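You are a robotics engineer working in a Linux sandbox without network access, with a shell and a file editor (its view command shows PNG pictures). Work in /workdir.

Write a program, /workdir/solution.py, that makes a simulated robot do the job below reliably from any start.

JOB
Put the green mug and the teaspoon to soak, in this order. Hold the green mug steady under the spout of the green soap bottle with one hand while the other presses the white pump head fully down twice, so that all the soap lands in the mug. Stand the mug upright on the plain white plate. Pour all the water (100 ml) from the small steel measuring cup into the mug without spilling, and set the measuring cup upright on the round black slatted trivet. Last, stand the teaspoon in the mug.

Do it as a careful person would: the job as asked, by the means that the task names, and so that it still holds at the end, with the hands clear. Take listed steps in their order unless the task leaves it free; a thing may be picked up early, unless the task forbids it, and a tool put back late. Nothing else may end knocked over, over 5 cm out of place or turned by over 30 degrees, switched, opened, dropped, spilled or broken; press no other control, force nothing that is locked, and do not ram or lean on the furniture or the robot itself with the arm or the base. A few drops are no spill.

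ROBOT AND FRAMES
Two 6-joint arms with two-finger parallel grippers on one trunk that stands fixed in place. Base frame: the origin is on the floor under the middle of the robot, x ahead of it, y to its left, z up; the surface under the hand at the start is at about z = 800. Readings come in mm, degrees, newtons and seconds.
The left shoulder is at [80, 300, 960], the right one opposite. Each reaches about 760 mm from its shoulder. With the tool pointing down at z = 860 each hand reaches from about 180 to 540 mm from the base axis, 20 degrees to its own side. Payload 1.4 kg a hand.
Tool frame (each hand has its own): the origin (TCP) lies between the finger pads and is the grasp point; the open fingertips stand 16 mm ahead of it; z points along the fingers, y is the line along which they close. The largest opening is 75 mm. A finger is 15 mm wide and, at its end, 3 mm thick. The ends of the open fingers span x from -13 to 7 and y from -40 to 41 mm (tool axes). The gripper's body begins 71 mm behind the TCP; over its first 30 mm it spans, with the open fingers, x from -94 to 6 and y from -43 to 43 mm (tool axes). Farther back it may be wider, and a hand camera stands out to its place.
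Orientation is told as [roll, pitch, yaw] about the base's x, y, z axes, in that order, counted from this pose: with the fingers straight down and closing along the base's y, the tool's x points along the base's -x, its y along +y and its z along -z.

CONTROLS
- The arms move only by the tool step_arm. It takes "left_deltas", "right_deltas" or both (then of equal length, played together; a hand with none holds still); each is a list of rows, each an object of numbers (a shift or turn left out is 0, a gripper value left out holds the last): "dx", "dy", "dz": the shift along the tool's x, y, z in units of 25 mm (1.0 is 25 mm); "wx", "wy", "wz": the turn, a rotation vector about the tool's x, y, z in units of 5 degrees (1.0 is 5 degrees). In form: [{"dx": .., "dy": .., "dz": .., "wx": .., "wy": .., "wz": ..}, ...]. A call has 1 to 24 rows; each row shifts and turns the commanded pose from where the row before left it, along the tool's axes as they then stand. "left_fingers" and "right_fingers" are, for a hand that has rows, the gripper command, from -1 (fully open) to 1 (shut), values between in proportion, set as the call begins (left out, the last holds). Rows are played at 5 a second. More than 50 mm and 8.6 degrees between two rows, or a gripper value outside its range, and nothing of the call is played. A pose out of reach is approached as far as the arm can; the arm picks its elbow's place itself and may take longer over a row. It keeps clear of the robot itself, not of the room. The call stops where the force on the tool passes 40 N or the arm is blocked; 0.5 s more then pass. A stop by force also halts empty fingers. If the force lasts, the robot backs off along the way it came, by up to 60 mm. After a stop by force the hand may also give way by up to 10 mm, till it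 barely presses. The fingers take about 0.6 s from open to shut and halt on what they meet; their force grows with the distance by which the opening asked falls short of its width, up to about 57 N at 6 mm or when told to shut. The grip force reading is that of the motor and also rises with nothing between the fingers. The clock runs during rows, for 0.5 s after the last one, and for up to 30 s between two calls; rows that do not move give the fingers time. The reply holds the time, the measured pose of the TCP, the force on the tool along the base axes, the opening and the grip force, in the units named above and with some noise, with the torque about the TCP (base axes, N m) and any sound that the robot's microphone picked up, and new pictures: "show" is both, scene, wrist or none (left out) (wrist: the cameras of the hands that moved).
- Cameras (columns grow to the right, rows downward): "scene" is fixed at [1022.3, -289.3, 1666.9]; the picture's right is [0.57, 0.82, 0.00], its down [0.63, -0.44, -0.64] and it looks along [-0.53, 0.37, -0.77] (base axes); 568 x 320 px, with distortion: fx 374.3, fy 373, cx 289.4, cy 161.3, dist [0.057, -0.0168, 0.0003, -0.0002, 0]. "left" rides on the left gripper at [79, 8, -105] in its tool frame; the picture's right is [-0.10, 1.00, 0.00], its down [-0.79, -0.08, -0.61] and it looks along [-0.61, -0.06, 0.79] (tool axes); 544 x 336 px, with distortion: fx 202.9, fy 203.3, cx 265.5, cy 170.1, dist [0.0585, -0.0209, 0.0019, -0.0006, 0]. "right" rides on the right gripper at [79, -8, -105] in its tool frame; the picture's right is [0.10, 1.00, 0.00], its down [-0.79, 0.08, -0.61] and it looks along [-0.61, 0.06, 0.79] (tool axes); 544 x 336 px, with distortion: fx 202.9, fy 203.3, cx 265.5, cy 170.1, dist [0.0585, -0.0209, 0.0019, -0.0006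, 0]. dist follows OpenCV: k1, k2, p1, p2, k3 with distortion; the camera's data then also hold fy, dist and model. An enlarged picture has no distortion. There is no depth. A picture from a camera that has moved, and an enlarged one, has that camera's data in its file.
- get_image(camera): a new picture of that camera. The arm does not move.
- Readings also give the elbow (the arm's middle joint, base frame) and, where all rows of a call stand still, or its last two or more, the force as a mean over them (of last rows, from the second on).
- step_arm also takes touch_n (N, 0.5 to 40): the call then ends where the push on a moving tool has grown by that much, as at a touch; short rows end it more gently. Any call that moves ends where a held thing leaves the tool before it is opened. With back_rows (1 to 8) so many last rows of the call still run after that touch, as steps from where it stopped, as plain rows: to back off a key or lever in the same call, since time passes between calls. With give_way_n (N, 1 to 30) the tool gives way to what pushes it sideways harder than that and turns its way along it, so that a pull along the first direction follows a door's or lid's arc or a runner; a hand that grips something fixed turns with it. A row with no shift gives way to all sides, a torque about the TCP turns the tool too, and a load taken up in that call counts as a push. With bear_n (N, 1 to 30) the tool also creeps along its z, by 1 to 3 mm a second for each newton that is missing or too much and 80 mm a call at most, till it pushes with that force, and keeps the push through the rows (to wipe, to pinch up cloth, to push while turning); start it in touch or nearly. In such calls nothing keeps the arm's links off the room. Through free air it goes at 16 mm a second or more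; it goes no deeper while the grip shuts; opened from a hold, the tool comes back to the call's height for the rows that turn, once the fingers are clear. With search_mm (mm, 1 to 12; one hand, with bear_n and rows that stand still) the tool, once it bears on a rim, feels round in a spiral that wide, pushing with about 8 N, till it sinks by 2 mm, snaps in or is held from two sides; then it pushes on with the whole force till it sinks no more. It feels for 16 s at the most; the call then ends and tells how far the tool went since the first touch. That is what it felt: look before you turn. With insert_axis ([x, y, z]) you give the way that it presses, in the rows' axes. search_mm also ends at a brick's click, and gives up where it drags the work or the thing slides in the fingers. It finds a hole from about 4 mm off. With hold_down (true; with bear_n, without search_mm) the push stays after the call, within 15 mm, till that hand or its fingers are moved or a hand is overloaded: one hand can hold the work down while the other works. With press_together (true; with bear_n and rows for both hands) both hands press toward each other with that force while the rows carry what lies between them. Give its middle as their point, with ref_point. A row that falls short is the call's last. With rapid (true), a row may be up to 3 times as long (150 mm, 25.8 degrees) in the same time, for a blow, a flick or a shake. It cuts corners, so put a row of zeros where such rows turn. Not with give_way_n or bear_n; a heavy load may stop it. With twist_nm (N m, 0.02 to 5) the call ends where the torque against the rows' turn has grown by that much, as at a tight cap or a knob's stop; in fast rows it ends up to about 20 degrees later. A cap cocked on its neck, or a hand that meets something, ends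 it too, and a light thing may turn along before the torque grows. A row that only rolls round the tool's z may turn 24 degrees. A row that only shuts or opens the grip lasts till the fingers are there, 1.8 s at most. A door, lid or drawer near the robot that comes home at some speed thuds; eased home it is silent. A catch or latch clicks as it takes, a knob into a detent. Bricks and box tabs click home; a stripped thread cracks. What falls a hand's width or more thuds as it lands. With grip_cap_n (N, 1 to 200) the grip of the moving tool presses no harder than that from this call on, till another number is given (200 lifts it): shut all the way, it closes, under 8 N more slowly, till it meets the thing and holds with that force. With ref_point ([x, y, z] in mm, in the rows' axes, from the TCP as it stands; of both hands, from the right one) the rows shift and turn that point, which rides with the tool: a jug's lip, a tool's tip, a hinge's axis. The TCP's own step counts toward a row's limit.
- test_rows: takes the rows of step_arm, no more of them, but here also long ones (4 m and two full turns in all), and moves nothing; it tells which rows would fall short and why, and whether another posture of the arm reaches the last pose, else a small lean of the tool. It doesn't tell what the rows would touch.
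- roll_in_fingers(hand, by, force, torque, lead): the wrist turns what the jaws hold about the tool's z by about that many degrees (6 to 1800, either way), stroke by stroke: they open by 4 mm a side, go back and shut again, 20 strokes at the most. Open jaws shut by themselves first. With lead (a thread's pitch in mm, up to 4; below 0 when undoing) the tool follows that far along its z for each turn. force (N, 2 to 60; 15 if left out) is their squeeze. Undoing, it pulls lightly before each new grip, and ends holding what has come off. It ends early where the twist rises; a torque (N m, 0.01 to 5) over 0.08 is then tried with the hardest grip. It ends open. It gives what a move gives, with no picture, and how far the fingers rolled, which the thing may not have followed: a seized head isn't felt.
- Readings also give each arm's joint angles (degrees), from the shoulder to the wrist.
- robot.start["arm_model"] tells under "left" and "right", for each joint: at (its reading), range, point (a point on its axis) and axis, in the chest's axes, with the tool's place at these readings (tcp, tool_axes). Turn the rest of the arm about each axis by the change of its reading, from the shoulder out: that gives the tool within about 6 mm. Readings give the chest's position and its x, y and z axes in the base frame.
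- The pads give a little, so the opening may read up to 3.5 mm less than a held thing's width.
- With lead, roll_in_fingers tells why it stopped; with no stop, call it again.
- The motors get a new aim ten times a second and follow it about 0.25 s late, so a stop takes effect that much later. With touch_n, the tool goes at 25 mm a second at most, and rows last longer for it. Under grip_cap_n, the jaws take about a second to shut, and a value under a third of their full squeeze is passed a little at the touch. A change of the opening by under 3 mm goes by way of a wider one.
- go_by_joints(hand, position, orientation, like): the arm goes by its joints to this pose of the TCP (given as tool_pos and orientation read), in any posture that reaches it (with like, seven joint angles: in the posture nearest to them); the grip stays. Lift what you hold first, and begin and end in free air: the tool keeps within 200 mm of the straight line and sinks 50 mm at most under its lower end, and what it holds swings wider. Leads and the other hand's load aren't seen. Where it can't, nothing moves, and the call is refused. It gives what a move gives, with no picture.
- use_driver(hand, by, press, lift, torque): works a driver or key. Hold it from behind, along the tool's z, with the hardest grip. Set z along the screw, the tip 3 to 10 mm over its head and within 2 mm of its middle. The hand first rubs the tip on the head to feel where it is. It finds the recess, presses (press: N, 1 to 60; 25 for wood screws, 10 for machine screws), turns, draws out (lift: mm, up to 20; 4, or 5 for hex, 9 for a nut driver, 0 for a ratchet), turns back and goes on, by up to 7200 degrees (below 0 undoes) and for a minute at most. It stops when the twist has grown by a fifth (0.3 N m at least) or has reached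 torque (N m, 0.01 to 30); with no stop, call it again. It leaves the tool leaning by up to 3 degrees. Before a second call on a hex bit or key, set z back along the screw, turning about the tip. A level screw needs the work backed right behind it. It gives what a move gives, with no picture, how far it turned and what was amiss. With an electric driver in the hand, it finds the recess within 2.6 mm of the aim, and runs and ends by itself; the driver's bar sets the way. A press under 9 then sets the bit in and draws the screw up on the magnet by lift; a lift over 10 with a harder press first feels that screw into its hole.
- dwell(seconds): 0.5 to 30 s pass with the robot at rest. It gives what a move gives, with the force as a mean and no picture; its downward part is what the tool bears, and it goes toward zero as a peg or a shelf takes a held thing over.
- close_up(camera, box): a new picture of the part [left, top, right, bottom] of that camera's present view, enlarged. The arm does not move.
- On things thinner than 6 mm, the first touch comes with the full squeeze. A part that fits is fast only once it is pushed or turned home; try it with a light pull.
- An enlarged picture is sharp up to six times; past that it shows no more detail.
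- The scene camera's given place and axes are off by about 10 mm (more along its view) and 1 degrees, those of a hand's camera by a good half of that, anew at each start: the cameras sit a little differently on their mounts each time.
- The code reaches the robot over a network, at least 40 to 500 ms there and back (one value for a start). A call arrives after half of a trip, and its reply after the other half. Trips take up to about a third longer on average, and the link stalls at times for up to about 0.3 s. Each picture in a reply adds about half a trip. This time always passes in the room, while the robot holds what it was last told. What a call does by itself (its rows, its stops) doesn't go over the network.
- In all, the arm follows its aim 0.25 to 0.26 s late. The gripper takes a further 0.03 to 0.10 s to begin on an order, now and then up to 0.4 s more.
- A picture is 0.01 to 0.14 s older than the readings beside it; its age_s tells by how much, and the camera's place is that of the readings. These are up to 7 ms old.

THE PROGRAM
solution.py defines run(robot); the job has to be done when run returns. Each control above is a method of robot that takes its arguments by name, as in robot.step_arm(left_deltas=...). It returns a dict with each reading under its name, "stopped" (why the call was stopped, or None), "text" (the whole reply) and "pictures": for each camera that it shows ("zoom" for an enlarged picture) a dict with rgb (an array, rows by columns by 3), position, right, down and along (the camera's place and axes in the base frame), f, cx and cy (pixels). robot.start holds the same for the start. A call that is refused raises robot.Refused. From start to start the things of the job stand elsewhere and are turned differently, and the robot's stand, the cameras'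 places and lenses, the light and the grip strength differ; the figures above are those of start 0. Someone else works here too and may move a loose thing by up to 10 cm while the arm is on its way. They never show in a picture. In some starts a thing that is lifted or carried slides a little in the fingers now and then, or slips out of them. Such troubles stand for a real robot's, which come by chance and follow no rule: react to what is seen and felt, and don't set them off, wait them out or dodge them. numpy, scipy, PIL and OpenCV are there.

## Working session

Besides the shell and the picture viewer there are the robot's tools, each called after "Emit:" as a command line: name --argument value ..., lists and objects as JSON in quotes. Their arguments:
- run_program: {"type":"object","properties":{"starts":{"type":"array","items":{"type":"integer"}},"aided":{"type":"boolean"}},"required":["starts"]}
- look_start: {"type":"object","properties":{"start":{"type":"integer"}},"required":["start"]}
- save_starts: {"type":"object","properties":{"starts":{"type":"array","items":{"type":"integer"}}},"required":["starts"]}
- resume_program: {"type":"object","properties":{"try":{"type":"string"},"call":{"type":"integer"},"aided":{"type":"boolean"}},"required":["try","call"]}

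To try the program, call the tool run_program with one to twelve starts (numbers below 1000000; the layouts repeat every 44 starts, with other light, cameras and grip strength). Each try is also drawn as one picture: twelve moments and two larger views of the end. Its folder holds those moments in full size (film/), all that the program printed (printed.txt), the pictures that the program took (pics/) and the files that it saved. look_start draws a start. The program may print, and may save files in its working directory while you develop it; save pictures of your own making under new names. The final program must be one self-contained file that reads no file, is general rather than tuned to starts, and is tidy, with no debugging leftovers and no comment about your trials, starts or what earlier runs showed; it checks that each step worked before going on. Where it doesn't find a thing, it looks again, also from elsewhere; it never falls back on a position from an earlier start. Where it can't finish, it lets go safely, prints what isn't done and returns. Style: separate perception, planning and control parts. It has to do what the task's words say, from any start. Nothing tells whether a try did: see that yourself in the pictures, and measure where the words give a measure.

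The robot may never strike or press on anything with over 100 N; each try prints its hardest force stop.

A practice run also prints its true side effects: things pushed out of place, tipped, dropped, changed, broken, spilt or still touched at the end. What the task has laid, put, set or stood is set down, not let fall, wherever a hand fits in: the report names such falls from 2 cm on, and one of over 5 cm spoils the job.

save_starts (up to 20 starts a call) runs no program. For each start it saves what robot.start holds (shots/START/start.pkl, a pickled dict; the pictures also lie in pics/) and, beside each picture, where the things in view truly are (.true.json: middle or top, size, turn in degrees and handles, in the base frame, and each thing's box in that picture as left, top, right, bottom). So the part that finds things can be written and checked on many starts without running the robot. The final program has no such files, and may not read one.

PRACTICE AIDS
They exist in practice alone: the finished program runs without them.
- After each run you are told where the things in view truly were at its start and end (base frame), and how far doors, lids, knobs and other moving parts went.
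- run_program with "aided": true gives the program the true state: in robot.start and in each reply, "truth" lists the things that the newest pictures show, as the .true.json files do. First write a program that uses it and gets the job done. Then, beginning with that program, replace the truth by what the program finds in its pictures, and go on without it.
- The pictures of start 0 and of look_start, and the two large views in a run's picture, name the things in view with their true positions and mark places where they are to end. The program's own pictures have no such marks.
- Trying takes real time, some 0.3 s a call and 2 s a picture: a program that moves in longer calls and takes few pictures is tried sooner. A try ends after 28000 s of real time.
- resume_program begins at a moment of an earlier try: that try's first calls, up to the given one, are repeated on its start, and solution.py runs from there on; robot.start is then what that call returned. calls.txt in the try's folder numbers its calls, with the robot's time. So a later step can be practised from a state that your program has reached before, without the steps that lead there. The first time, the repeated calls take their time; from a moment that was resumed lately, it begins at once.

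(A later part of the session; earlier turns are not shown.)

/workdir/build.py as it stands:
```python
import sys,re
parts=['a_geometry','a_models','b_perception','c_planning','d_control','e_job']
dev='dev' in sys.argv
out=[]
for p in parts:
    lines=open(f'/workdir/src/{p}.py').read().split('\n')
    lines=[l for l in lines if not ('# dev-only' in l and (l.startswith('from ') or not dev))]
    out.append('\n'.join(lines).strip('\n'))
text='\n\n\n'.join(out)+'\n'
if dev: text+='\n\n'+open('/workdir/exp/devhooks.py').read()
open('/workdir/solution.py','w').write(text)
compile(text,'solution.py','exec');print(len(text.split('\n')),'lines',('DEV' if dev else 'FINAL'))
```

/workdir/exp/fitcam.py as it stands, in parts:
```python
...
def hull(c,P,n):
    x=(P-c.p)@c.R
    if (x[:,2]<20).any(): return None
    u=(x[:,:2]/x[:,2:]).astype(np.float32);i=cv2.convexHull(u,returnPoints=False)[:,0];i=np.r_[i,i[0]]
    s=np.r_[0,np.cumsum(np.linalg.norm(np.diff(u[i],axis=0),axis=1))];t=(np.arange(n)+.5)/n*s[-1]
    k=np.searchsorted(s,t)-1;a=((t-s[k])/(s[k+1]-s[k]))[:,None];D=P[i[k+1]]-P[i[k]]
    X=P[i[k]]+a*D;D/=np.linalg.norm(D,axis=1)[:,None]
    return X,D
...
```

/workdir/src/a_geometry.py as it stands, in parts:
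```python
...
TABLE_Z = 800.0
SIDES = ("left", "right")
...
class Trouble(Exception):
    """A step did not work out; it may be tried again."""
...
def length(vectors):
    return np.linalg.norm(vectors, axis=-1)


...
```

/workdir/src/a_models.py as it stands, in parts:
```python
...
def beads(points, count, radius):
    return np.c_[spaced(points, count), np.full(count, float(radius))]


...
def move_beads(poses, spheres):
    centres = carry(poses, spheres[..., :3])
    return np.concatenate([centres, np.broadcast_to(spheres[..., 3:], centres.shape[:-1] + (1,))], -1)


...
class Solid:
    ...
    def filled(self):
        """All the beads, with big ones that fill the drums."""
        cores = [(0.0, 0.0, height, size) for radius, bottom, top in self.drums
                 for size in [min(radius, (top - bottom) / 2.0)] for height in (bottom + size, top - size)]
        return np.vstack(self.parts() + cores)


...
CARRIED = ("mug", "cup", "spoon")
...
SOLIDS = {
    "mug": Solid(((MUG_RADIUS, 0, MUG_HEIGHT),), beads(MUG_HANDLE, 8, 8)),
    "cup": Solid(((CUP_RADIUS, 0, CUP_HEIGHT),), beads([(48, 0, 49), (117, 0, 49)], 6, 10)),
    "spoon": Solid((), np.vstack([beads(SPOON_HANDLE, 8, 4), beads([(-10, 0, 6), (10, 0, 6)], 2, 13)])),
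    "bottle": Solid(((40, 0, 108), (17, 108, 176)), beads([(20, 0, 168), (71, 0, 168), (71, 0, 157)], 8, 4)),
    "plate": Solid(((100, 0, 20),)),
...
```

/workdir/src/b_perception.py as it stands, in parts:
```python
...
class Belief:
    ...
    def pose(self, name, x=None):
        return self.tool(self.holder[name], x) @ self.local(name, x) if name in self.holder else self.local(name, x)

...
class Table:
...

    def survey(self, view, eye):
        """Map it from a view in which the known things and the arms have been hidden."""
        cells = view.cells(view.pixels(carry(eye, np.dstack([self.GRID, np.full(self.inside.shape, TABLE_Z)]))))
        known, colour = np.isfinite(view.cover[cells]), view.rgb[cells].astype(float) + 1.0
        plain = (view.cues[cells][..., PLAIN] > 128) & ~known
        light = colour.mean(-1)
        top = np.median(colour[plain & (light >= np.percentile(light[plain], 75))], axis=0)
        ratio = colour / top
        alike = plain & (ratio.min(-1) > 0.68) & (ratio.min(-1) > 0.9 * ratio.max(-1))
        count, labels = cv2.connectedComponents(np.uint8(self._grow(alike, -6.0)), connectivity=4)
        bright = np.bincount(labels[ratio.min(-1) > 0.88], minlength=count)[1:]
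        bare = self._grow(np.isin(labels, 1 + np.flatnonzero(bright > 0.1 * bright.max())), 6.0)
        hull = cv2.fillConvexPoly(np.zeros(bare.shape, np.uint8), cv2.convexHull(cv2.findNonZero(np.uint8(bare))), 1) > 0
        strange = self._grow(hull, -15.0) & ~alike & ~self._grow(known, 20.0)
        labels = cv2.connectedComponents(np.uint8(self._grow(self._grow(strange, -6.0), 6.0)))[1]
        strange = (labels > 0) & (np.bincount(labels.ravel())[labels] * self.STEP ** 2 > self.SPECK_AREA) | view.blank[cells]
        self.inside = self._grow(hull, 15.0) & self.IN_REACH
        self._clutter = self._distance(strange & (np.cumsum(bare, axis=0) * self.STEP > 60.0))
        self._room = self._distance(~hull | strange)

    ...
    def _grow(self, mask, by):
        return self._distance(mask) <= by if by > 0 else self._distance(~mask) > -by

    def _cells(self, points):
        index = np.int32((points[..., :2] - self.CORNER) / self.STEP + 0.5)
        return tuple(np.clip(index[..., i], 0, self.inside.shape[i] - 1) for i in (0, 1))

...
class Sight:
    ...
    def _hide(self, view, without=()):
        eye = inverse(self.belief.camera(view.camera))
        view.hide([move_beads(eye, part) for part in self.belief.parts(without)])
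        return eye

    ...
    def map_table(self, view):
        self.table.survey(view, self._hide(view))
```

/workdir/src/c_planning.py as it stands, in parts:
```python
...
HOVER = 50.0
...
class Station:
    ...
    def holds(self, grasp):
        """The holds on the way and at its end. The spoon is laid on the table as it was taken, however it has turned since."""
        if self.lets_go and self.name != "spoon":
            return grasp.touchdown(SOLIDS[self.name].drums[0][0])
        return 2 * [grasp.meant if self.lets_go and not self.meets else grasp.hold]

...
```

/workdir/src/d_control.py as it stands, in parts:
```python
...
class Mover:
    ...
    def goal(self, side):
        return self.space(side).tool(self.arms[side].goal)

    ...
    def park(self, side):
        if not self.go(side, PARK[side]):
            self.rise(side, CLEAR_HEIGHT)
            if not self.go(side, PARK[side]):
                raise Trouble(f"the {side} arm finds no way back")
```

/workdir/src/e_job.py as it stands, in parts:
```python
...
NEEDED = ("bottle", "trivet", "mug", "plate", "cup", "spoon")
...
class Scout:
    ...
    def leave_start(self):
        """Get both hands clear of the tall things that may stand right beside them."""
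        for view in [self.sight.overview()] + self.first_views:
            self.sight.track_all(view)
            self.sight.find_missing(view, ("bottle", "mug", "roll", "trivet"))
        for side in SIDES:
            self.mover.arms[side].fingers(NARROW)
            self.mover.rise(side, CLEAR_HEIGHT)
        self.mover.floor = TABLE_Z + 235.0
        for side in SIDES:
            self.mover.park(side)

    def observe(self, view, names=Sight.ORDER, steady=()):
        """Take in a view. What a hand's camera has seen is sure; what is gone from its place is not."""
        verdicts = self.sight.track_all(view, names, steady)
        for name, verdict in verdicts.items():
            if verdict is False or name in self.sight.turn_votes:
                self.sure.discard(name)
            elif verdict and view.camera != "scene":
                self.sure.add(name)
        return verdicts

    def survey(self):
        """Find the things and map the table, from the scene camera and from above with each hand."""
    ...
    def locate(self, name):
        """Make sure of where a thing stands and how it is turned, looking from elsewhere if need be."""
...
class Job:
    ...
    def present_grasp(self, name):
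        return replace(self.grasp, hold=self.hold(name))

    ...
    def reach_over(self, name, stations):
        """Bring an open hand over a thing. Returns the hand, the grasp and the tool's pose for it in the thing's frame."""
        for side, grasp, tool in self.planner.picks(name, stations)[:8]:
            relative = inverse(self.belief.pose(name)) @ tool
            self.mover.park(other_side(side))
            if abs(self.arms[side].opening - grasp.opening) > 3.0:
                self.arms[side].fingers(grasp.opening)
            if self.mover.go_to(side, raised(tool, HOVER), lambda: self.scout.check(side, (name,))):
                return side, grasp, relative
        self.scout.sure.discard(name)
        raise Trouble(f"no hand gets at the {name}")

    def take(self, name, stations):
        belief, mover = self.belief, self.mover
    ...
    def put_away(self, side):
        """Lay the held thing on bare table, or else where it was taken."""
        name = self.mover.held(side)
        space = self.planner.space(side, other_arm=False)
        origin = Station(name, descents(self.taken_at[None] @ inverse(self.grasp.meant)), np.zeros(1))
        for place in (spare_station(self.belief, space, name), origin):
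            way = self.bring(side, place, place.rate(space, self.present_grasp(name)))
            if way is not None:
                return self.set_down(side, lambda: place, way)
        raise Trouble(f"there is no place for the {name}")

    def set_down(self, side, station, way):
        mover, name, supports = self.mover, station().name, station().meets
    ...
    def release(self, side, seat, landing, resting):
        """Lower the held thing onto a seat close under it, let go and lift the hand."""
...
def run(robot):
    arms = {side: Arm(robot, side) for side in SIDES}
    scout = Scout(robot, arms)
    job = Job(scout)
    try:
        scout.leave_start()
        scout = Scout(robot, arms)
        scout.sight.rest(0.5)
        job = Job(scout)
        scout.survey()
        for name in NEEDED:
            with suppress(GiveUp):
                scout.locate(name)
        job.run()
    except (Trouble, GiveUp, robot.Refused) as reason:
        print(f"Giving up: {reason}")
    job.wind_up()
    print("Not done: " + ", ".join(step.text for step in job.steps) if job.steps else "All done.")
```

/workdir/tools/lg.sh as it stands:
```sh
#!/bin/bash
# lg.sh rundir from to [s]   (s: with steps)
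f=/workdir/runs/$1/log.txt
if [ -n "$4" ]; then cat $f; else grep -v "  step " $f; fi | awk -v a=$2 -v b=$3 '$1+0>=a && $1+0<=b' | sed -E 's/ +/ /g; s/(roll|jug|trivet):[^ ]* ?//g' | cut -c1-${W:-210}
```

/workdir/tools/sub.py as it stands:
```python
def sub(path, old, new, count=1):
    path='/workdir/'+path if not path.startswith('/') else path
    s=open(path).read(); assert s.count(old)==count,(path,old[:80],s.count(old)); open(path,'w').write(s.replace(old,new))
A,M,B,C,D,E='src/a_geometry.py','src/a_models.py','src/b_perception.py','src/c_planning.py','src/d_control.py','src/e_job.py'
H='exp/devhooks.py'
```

```bash
cd /workdir && PYTHONPATH=tools:$PYTHONPATH python3 - <<'E'
from sub import *
sub(B,'''    def survey(self, view, eye):
        """Map it from a view in which the known things and the arms have been hidden."""
''','''    def survey(self, view, eye, shading):
        """Map it from a view in which the known things and the arms have been hidden; shadows lie under some beads."""
''')
sub(B,'''        strange = self._grow(hull, -15.0) & ~alike & ~self._grow(known, 20.0)
''','''        shaded = np.zeros(hull.shape, bool)
        shaded[self._cells(shading)] = True
        strange = self._grow(hull, -15.0) & ~alike & ~self._grow(known, 20.0) & ~self._grow(shaded, 45.0)
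''')
sub(B,'''        self.table.survey(view, self._hide(view))''','''        things = [move_beads(self.belief.pose(name), SOLIDS[name].filled()) for name in CARRIED if name in self.belief.anchor]
        self.table.survey(view, self._hide(view), np.vstack(things + [np.zeros((0, 4))]))''')
sub(E,'''        mover.floor = TABLE_Z
        sight.map_table(overview)
''','''        mover.floor = TABLE_Z
        sight.map_table(overview)
        for name in NEEDED:
            with suppress(GiveUp):
                self.locate(name)
        self.map_table()

    def map_table(self):
        """Map the table anew, with the empty hands out of the way."""
        for side in SIDES:
            self.mover.park(side)
        overview = self.sight.overview()
        self.observe(overview, steady=self.sure)
        self.sight.map_table(overview)
''')
sub(E,'''        scout.survey()
        for name in NEEDED:
            with suppress(GiveUp):
                scout.locate(name)
''','''        scout.survey()
''')
sub(E,'''        self.scout.sure.discard(name)
        raise Trouble(f"no hand gets at the {name}")''','''        self.scout.sure.discard(name)
        self.scout.locate(name)
        self.scout.map_table()
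        raise Trouble(f"no hand gets at the {name}")''')
sub(E,'''                return self.set_down(side, lambda: place, way)
        raise Trouble(f"there is no place for the {name}")''','''                return self.set_down(side, lambda: place, way)
        if length((self.mover.goal(side) - self.taken_at)[:3, 3]) > HOVER + 15.0:
            raise Trouble(f"there is no place for the {name}")
        self.release(side, origin.paths[0, -1], *origin.holds(self.present_grasp(name)))''')
E
grep -n "def observe" -A12 src/e_job.py
```

```text
38:    def observe(self, view, names=Sight.ORDER, steady=()):
39-        """Take in a view. What a hand's camera has seen is sure; what is gone from its place is not."""
40-        verdicts = self.sight.track_all(view, names, steady)
41-        for name, verdict in verdicts.items():
42-            if verdict is False or name in self.sight.turn_votes:
43-                self.sure.discard(name)
44-            elif verdict and view.camera != "scene":
45-                self.sure.add(name)
46-        return verdicts
47-
48-    def survey(self):
49-        """Find the things and map the table, from the scene camera and from above with each hand."""
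50-        sight, mover = self.sight, self.mover
```

```bash
cd /workdir && PYTHONPATH=tools:$PYTHONPATH python3 - <<'E'
from sub import *
sub(E,'''        mover.floor = TABLE_Z
        sight.map_table(overview)
''','''        mover.floor = TABLE_Z
''')
sub(E,"self.observe(overview, steady=self.sure)","self.observe(overview)")
E
python3 build.py dev; for s in 71 43 41 40; do echo "== $s"; grep -v "  step " runs/035_start$s/log.txt | grep -B4 -A3 "TROUBLE.*\(slid\|left the\)" | cut -c1-170; done
```

```text
2433 lines DEV
== 71
 128.1    view 21 scene bottle:0.74/1.0/0 trivet:0.94/0.5/0 plate:0.75/0.4/0 mug:0.86/0.8/17 cup:0.80/0.6/0 spoon:0.79/1.0/0 
 128.1   check right {'mug': True} | mug err[ 3  3 -3] y1 tilt 22/24
 141.4 MOVED mug [-2. -2. -4.] 2.0
 144.6    view 22 right bottle:?0.12/0.5/0 trivet:0.70/0.8/0 plate:0.65/0.7/0 mug:0.83/1.0/0 jug:0.57/1.0/0 cup:?0.55/0.3/1 spoon:0.69/0.6/0 
 144.6 TROUBLE the mug slid in the fingers
 144.6 RECOVER 22
 147.1     route right 1 m26 gaps [60.  21.6] to [ 2.2 28.9 98.9 -2.2 29.7 21.8]
 149.3 PICK mug right 2 [4.7 5.  6.1] [-0.  0. -0.]
--
 334.6    view 65 scene bottle:0.66/0.5/0 trivet:?0.91/0.3/0 jug:?0.72/0.3/2 cup:0.64/0.8/13 spoon:0.84/1.0/0 
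 334.6   check right {'cup': True} | cup err[ 5  4 -7] y-1 tilt 14/23
 346.0 MOVED measuring cup [ 1.  1. -5.] 0.0
 349.4    view 66 right bottle:0.67/1.0/0 trivet:0.77/1.0/1 jug:0.57/0.6/0 cup:0.79/1.0/0 spoon:?0.42/0.3/4 
 349.4 TROUBLE the cup slid in the fingers
 349.4 RECOVER 66
 354.3     route right 1 m26 gaps [60.  33.5] to [ 47.2  13.2 120.9  -4.8 -12.   -9.1]
 356.9 PICK cup right 5 [6.5 6.6 7.9] [-0.  0. -0.]
== 43
 157.2    view 19 scene bottle:0.60/1.0/0 plate:0.89/0.9/0 mug:0.74/0.8/1 cup:0.86/0.6/0 
 157.2   check left {'mug': True} | mug err[1 3 1] y0 tilt 20/21
 171.2 MOVED mug [-1.  0. -4.] 0.0
 175.3    view 20 left bottle:?0.39/0.6/1 trivet:0.72/0.5/0 plate:0.70/0.5/2 mug:0.81/1.0/5 jug:0.60/1.0/0 cup:?0.70/0.4/1,?0.70/0.4/0 spoon:0.79/0.6/0 
 175.3 TROUBLE the mug slid in the fingers
 175.3 RECOVER 20
 178.8     route left 1 m26 gaps [60. 60.] to [ 39.  -33.7 100.5  68.2  -2.9  -2.9]
 202.0     route right 2 m26 gaps [60.  21.2] to [ 67.3  35.8  72.4  55.2 -27.2 -68.6]
--
 648.1    view 105 left spoon:0.69/0.6/0,0.77/0.7/8,0.67/0.6/0 jug:0.80/0.6/0 
 648.1    view 106 scene trivet:?0.91/0.2/0,?0.91/0.2/0 jug:?0.69/0.3/0 cup:?0.81/0.2/0,?0.83/0.2/0 spoon:0.79/0.7/0 
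 648.1   check left {'spoon': True} | spoon err[-2  5 -3] y1 tilt 80/83
 648.1     route left 2 m26 gaps [26.3 34.9] to [-67.7  23.4 100.5 -22.4  35.    4.9]
 653.5 TROUBLE the left arm was stopped: stopped in row 12 (left hand): the held thing left the tool; the commanded pose is now the measured one
 653.5 RECOVER 106
 659.4     route left 1 m26 gaps [60. 60.] to [ 39.  -33.7 100.5  68.2  -2.9  -2.9]
 664.0    find scene spoon True 0.61/0.9 err[2 3 0] y-3 tilt 9/171
== 41
 109.1    view 17 scene bottle:0.76/0.9/0 plate:?0.91/0.3/1,?0.91/0.3/0 mug:0.85/0.7/0 cup:0.92/0.9/0 spoon:0.82/0.9/0 
 109.1   check right {'mug': True} | mug err[ 7 -1  1] y0 tilt 0/0
 112.8     settled right miss 1.8 W 0.1
 114.7 MOVED mug [-5. -4.  1.] -8.0
 119.7 TROUBLE the right arm was stopped: stopped in row 10 (right hand): the held thing left the tool; the commanded pose is now the measured one
 119.7 RECOVER 17
 123.8     route right 1 m26 gaps [60. 60.] to [-39.  -33.7 100.5  68.2   2.9   2.9]
 127.5    find scene mug True 0.85/0.9 err[ 8 -2  1] y0 tilt 0/0
== 40
 445.2    view 82 left spoon:?0.87/0.3/0,0.79/0.7/4,?0.82/0.3/0,0.63/0.6/6 jug:0.63/1.0/1 
 445.2    view 83 scene jug:0.78/0.8/0 cup:0.85/1.0/0 spoon:F0.11/0.6/5,0.79/0.6/4 
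 445.2   check left {'spoon': True} | spoon err[-3  3 -2] y0 tilt 2/23
 445.2     route left 1 m26 gaps [40.4 40.8] to [-42.1  37.4  83.2  31.8  -9.3 -10.8]
 454.1 TROUBLE the left arm was stopped: stopped in row 10 (left hand): the held thing left the tool; the commanded pose is now the measured one
 454.1 RECOVER 83
 458.4     route left 1 m26 gaps [60. 60.] to [ 39.  -33.7 100.5  68.2  -2.9  -2.9]
 463.1    find scene spoon True 0.80/1.0 err[ 6 -1  0] y0 tilt 0/13
```

```bash
cd /workdir && tools/lg.sh 035_start41 70 165 s | cut -c1-170
```

```text
 70.0 view 7 right bottle:0.66/1.0/3 plate:0.62/1.0/1 mug:0.64/1.0/1 
 70.0 route right 1 m26 gaps [41.6 41.5] to [ 4.8 -19.7 95.3 80.4 2.1 4.8]
 72.7 step r 8 [ 267.8 -279.1 1089.3] w 20.0 F [ 1.2 -1.1 0.4] 
 73.7 view 8 right bottle:0.61/1.0/1 plate:0.50/0.7/0 mug:0.58/1.0/0 cup:0.83/1.0/1 
 73.7 route right 1 m26 gaps [41.3 41.3] to [ 35.9 -14.8 92.1 78.7 1.7 3.7]
 76.5 step r 8 [ 249.9 -161.5 1089.6] w 20.0 F [-2.2 -3.2 -5.3] 
 77.5 view 9 right bottle:0.60/1.0/0 mug:0.54/1.0/0 cup:0.72/1.0/0 
 77.5 route right 1 m26 gaps [42.1 60. ] to [-39. -33.7 100.5 68.2 2.9 2.9]
 81.7 step r 16 [ 228.8 -427.7 1129.1] w 20.0 F [ 0.6 -0.7 3.3] 
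 81.7 have bottle [ 537. -249.8] -179 True err[7 0 0] y0 tilt 0/0
 81.7 have trivet [ 729.1 -170. ] 0 True err[5 2 0] y0 tilt 0/0
 81.7 have plate [ 384.6 -441.8] 0 True err[ 7 -2 0] y0 tilt 0/0
 81.7 have mug [ 410.4 -131.7] 0 True err[7 0 0] y0 tilt 0/0
 81.7 have roll [ 326.7 -701.9] 0 True 
 81.7 have jug [728.3 91.7] 0 True 
 81.7 have cup [375.7 31.3] 163 True err[5 2 0] y0 tilt 0/0
 81.7 have spoon [528.6 53.6] 53 True err[7 3 0] y-1 tilt 0/0
 81.7 cal left [-0.4 0.2 -0. -5.1 -0.5 -2.4] [-17.4 6.3 4.4]
 81.7 cal right [ 0. -0.1 0. -0.8 -2. -1.6] [ 1.7 -0.2 2.2]
 92.4 step r 6 [ 228.9 -427.8 1129. ] w 34.0 F [0.5 0.3 2.3] 
 92.4 route right 1 m26 gaps [60. 33.3] to [ 32.2 -7.4 140.1 -9.8 -0.5 0.1]
 95.8 step r 14 [ 415.3 -176. 969.4] w 34.0 F [ 0.1 -1.3 2.1] 
 96.8 view 10 right bottle:0.58/0.8/1 mug:0.62/0.6/0 cup:?0.88/0.3/0,?0.88/0.3/0 spoon:0.55/0.6/2 
 96.8 view 11 scene bottle:0.74/0.9/0 plate:?0.90/0.3/1,?0.90/0.3/0 mug:0.85/0.8/0 cup:0.88/1.0/0 spoon:0.79/0.9/1 
 96.8 check right {'mug': True} | mug err[ 8 -1 0] y0 tilt 0/0
 99.7 step r 6 [386.6 -96.2 933. ] w 34.0 F [-0.1 -1.1 2.9] 
 99.7 PICK mug right 29 [4.1 4.1 4.3] [ 0. -0. 0.]
 100.8 view 12 right bottle:0.54/0.4/0 mug:0.74/0.7/1 cup:0.78/0.8/1 spoon:?0.37/1.0/1 
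 100.8 view 13 scene bottle:0.76/0.9/0 plate:?0.90/0.3/1,?0.90/0.3/0 mug:0.86/0.8/0 cup:0.85/0.9/0 spoon:0.80/0.9/0 
 100.8 check right {'mug': True} | mug err[ 7 -1 0] y0 tilt 0/0
 103.2 step r 4 [387.3 -99.2 924.6] w 34.0 F [0. 0.2 1.7] 
 104.1 step r 2 [ 387.7 -100. 925.6] w 34.0 F [ 2.7 2.6 -1.1] 
 104.1 settled right miss 1.3 W -0.1
 105.2 view 14 right bottle:0.57/0.5/1 mug:0.73/0.7/3 cup:0.76/0.8/0 spoon:F0.22/1.0/0 
 105.2 view 15 scene bottle:0.77/0.9/0 plate:?0.89/0.3/1,?0.89/0.3/0 mug:0.86/0.8/0 cup:0.92/0.9/0 spoon:0.81/0.9/0 
 105.2 check right {'mug': True} | mug err[ 7 -1 0] y0 tilt 0/0
 108.1 step r 8 [ 386.6 -102.2 884.1] w 34.0 F [-0.8 -0.3 3.4] 
 108.1 settled right miss 1.9 W 0.6
 109.1 view 16 right bottle:0.64/0.5/0 mug:0.54/0.6/2 cup:0.64/0.8/1 spoon:F0.00/1.0/1 
 109.1 view 17 scene bottle:0.76/0.9/0 plate:?0.91/0.3/1,?0.91/0.3/0 mug:0.85/0.7/0 cup:0.92/0.9/0 spoon:0.82/0.9/0 
 109.1 check right {'mug': True} | mug err[ 7 -1 1] y0 tilt 0/0
 110.8 step r 2 [ 385.7 -102.5 883. ] w 34.0 F [1. 2.3 1.1] 
 111.8 step r 2 [ 385.4 -101.4 883.1] w 34.0 F [ 0.4 -0.5 0.2] 
 112.8 step r 2 [ 385.6 -101.9 883.2] w 34.0 F [ 0.3 -0.8 0. ] 
 112.8 settled right miss 1.8 W 0.1
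 114.7 MOVED mug [-5. -4. 1.] -8.0
 114.7 step r 6 [ 386.2 -102.5 883.2] w 10.0 F [-1.2 -0.5 1.8] 
 116.9 step r 8 [ 387.1 -101.4 889.2] w 10.0 F [-2.5 -0.7 -6.8] 
 119.7 step r 10 [400. -94.9 955.5] w 0.0 F [-0.1 -0.1 0.1] stopped in row 10 (right hand): the held thing left the tool; the commanded pose is now the measured one
 119.7 TROUBLE the right arm was stopped: stopped in row 10 (right hand): the held thing left the tool; the commanded pose is now the measured one
 119.7 RECOVER 17
 121.7 step r 6 [400. -94.9 955.5] w 20.0 F [ 0.3 -0.7 -0.1] 
 123.8 step r 7 [ 400.3 -94.2 1004.9] w 20.0 F [ 0.9 0.6 -1.8] 
 123.8 route right 1 m26 gaps [60. 60.] to [-39. -33.7 100.5 68.2 2.9 2.9]
 127.5 step r 16 [ 228.9 -428.4 1131.6] w 20.0 F [ 1. 1.9 -2.1] 
 127.5 find scene mug True 0.85/0.9 err[ 8 -2 1] y0 tilt 0/0
 127.5 look_at [ 395.7 -103.6 800. ]
 127.5 route right 1 m26 gaps [60. 35.8] to [ 15.5 -9.1 147.3 -10.2 5.6 4.4]
 133.6 step r 16 [ 390.9 -193.6 895.2] w 20.0 F [ 0.5 -0.1 1.5] 
 134.7 view 18 right mug:0.81/0.9/0,0.81/0.9/0,0.53/1.0/2 bottle:0.63/1.0/0 cup:0.72/0.5/2 
 144.6 step r 6 [ 390.2 -193.7 893.5] w 34.0 F [1.4 0. 0.8] 
 144.6 route right 2 m26 gaps [30. 33.3] to [ 45.3 4.2 121.4 30.6 -51.8 -58.9]
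 147.9 step r 13 [ 354.2 -218.2 948.4] w 34.0 F [-2.7 -5.1 -2.2] 
 149.7 step r 6 [ 372.5 -136.9 931.3] w 34.0 F [-1.9 -5.1 -0.9] 
 149.7 PICK mug right 57 [4.1 4.3 4.4] [ 0. -0. 0.]
 150.8 view 19 right bottle:0.60/0.7/0 plate:0.50/0.6/0 mug:0.71/0.7/2 spoon:?0.73/0.2/0 
 150.8 view 20 scene bottle:0.81/0.8/0 mug:0.82/0.9/0 cup:0.88/0.9/0 spoon:0.80/0.9/0 
 150.8 check right {'mug': True} | mug err[ 7 -1 1] y0 tilt 0/0
 152.9 step r 4 [ 371.2 -137. 923.2] w 34.0 F [0.6 0.8 1.9] 
 152.9 settled right miss 0.7 W -0.0
 153.9 view 21 right bottle:0.62/0.6/0 plate:0.57/0.7/0 mug:0.77/0.7/2 spoon:?0.66/0.2/0 
 153.9 view 22 scene bottle:0.80/0.8/0 mug:0.84/0.9/0 cup:0.88/0.9/0 spoon:0.80/0.9/0 
 153.9 check right {'mug': True} | mug err[ 7 -1 1] y0 tilt 0/0
 156.7 step r 7 [ 371.1 -138.2 881.5] w 34.0 F [-0.6 0.5 1.6] 
 156.7 settled right miss 1.1 W -0.4
 157.7 view 23 right bottle:0.65/0.5/0 plate:0.45/0.6/0 mug:0.65/0.6/1 spoon:?0.57/0.3/0 
 157.7 view 24 scene bottle:0.80/0.8/0 mug:0.80/0.8/0 cup:0.84/0.9/0 spoon:0.79/0.9/0 
 157.7 check right {'mug': True} | mug err[ 7 -1 1] y0 tilt 0/0
 159.5 step r 2 [ 371.4 -138.9 880.8] w 34.0 F [-2.7 -1.8 2.3] 
 159.5 settled right miss 1.6 W -0.6
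 161.5 MOVED mug [-3. 0. 1.] 4.0
 161.5 step r 6 [ 371.9 -138.4 881. ] w 9.2 F [-2.1 -0.1 2.6] 
 163.5 step r 7 [ 371. -138.8 885. ] w 8.4 F [-0.8 -0.8 -4.3] 
```

```bash
cd /workdir && tools/lg.sh 035_start40 425 465 s | cut -c1-170; echo; tools/lg.sh 035_start43 630 666 s | cut -c1-170
```

```text
 426.0 step l 2 [609.5 166.7 855.2] w 25.9 F [-2.6 2. -2.2] 
 426.0 settled left miss 2.8 W 0.5
 427.2 view 76 left spoon:0.67/0.9/0 
 427.2 view 77 scene cup:0.86/0.8/0 spoon:0.81/0.4/0 
 427.2 check left {'spoon': True} | spoon err[2 3 0] y0 tilt 0/0
 430.1 step l 6 [610.9 166.5 825.3] w 25.9 F [-2.3 1.1 1.9] 
 430.1 settled left miss 0.8 W -0.3
 431.3 view 78 left spoon:0.72/0.8/0 
 431.3 view 79 scene cup:0.86/0.8/0 spoon:?0.67/0.3/0 
 431.3 check left {'spoon': True} | spoon err[2 3 0] y0 tilt 0/0
 433.4 step l 2 [611.5 168.4 825.5] w 25.9 F [ 5. -1.7 0.4] 
 433.4 settled left miss 1.4 W -0.2
 435.3 step l 6 [608.4 169. 817.1] w 25.9 F [ 2.9 -1.4 5. ] 
 437.4 MOVED teaspoon [-3. 3. 0.] -8.0
 437.4 step l 6 [608. 169. 815.6] w 4.5 F [ 1.5 -0.6 4.7] 
 439.6 step l 7 [608.6 168.5 818.9] w 4.5 F [-3.9 0.9 -1.5] 
 441.9 step l 8 [609.5 169.1 859.7] w 4.5 F [-1.5 -0.5 -3.1] 
 443.1 hold [80, 81] None [59.] err[-1 2 2] y-1 tilt 1/22
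 445.2 view 82 left spoon:?0.87/0.3/0,0.79/0.7/4,?0.82/0.3/0,0.63/0.6/6 
 445.2 view 83 scene cup:0.85/1.0/0 spoon:F0.11/0.6/5,0.79/0.6/4 
 445.2 check left {'spoon': True} | spoon err[-3 3 -2] y0 tilt 2/23
 445.2 route left 1 m26 gaps [40.4 40.8] to [-42.1 37.4 83.2 31.8 -9.3 -10.8]
 451.5 step l 17 [518.4 44.4 858.8] w 4.2 F [ 6.3 -2.4 -1.3] 
 454.1 step l 17 [472.3 1.2 860.7] w 0.0 F [-3.7 2.5 -0.2] stopped in row 10 (left hand): the held thing left the tool; the commanded pose is now the measured one
 454.1 TROUBLE the left arm was stopped: stopped in row 10 (left hand): the held thing left the tool; the commanded pose is now the measured one
 454.1 RECOVER 83
 456.2 step l 6 [472.3 1.1 860.8] w 19.9 F [-1.7 0.7 -0.1] 
 458.4 step l 7 [473.1 1.3 907.4] w 19.9 F [-0.6 -0.3 -2.5] 
 458.4 route left 1 m26 gaps [60. 60.] to [ 39. -33.7 100.5 68.2 -2.9 -2.9]
 463.1 step l 20 [ 229.7 430.8 1130.9] w 19.9 F [ 1.5 -0.1 2.1] 
 463.1 find scene spoon True 0.80/1.0 err[ 6 -1 0] y0 tilt 0/13
 463.1 look_at [545. 34.8 800. ]
 463.1 route left 1 m26 gaps [60. 60.] to [-23.6 38.6 75.6 29.5 4.5 11.1]

 630.5 view 101 left spoon:0.80/0.8/1 
 630.5 view 102 scene spoon:0.60/0.6/0 
 630.5 check left {'spoon': True} | spoon err[0 4 0] y0 tilt 0/0
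 633.9 step l 2 [566.1 395.6 828.1] w 26.2 F [6.8 1.3 0.2] 
 633.9 settled left miss 1.6 W 0.1
 636.1 step l 6 [565.2 395.5 818.8] w 26.2 F [4.2 1. 2.3] 
 638.4 MOVED teaspoon [0. 0. 5.] 0.0
 638.4 step l 6 [565.2 395.3 818.3] w 1.6 F [-1. 0.8 2.2] 
 640.6 step l 6 [567.4 395.1 826.2] w 1.6 F [ 4. 1. -0.1] 
 643.3 step l 9 [566.5 394.8 869.3] w 1.6 F [-5.6 -0.4 -1.6] 
 644.8 hold [103, 104] None [15. 66.] err[-2 5 -4] y1 tilt 80/83
 648.1 view 105 left spoon:0.69/0.6/0,0.77/0.7/8,0.67/0.6/0 
 648.1 view 106 scene cup:?0.81/0.2/0,?0.83/0.2/0 spoon:0.79/0.7/0 
 648.1 check left {'spoon': True} | spoon err[-2 5 -3] y1 tilt 80/83
 648.1 route left 2 m26 gaps [26.3 34.9] to [-67.7 23.4 100.5 -22.4 35. 4.9]
 653.5 step l 23 [632.5 218.9 971.2] w 0.0 F [-8.7 1.7 -1.4] stopped in row 12 (left hand): the held thing left the tool; the commanded pose is now the measured one
 653.5 TROUBLE the left arm was stopped: stopped in row 12 (left hand): the held thing left the tool; the commanded pose is now the measured one
 653.5 RECOVER 106
 655.8 step l 6 [632.6 220.5 971.7] w 19.8 F [-6.1 0.6 -2. ] 
 659.4 step l 13 [ 635.3 220.3 1018.1] w 19.8 F [ 4.5 -0.2 1. ] 
 659.4 route left 1 m26 gaps [60. 60.] to [ 39. -33.7 100.5 68.2 -2.9 -2.9]
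 664.0 step l 18 [ 230.8 430.4 1129.1] w 19.8 F [ 1.9 -1. 0.8] 
 664.0 find scene spoon True 0.61/0.9 err[2 3 0] y-3 tilt 9/171
 664.0 look_at [667.6 297.2 799.5]
 664.0 route left 1 m26 gaps [60. 41.7] to [-1.8 48. 60.7 35. 1.3 5.9]
```

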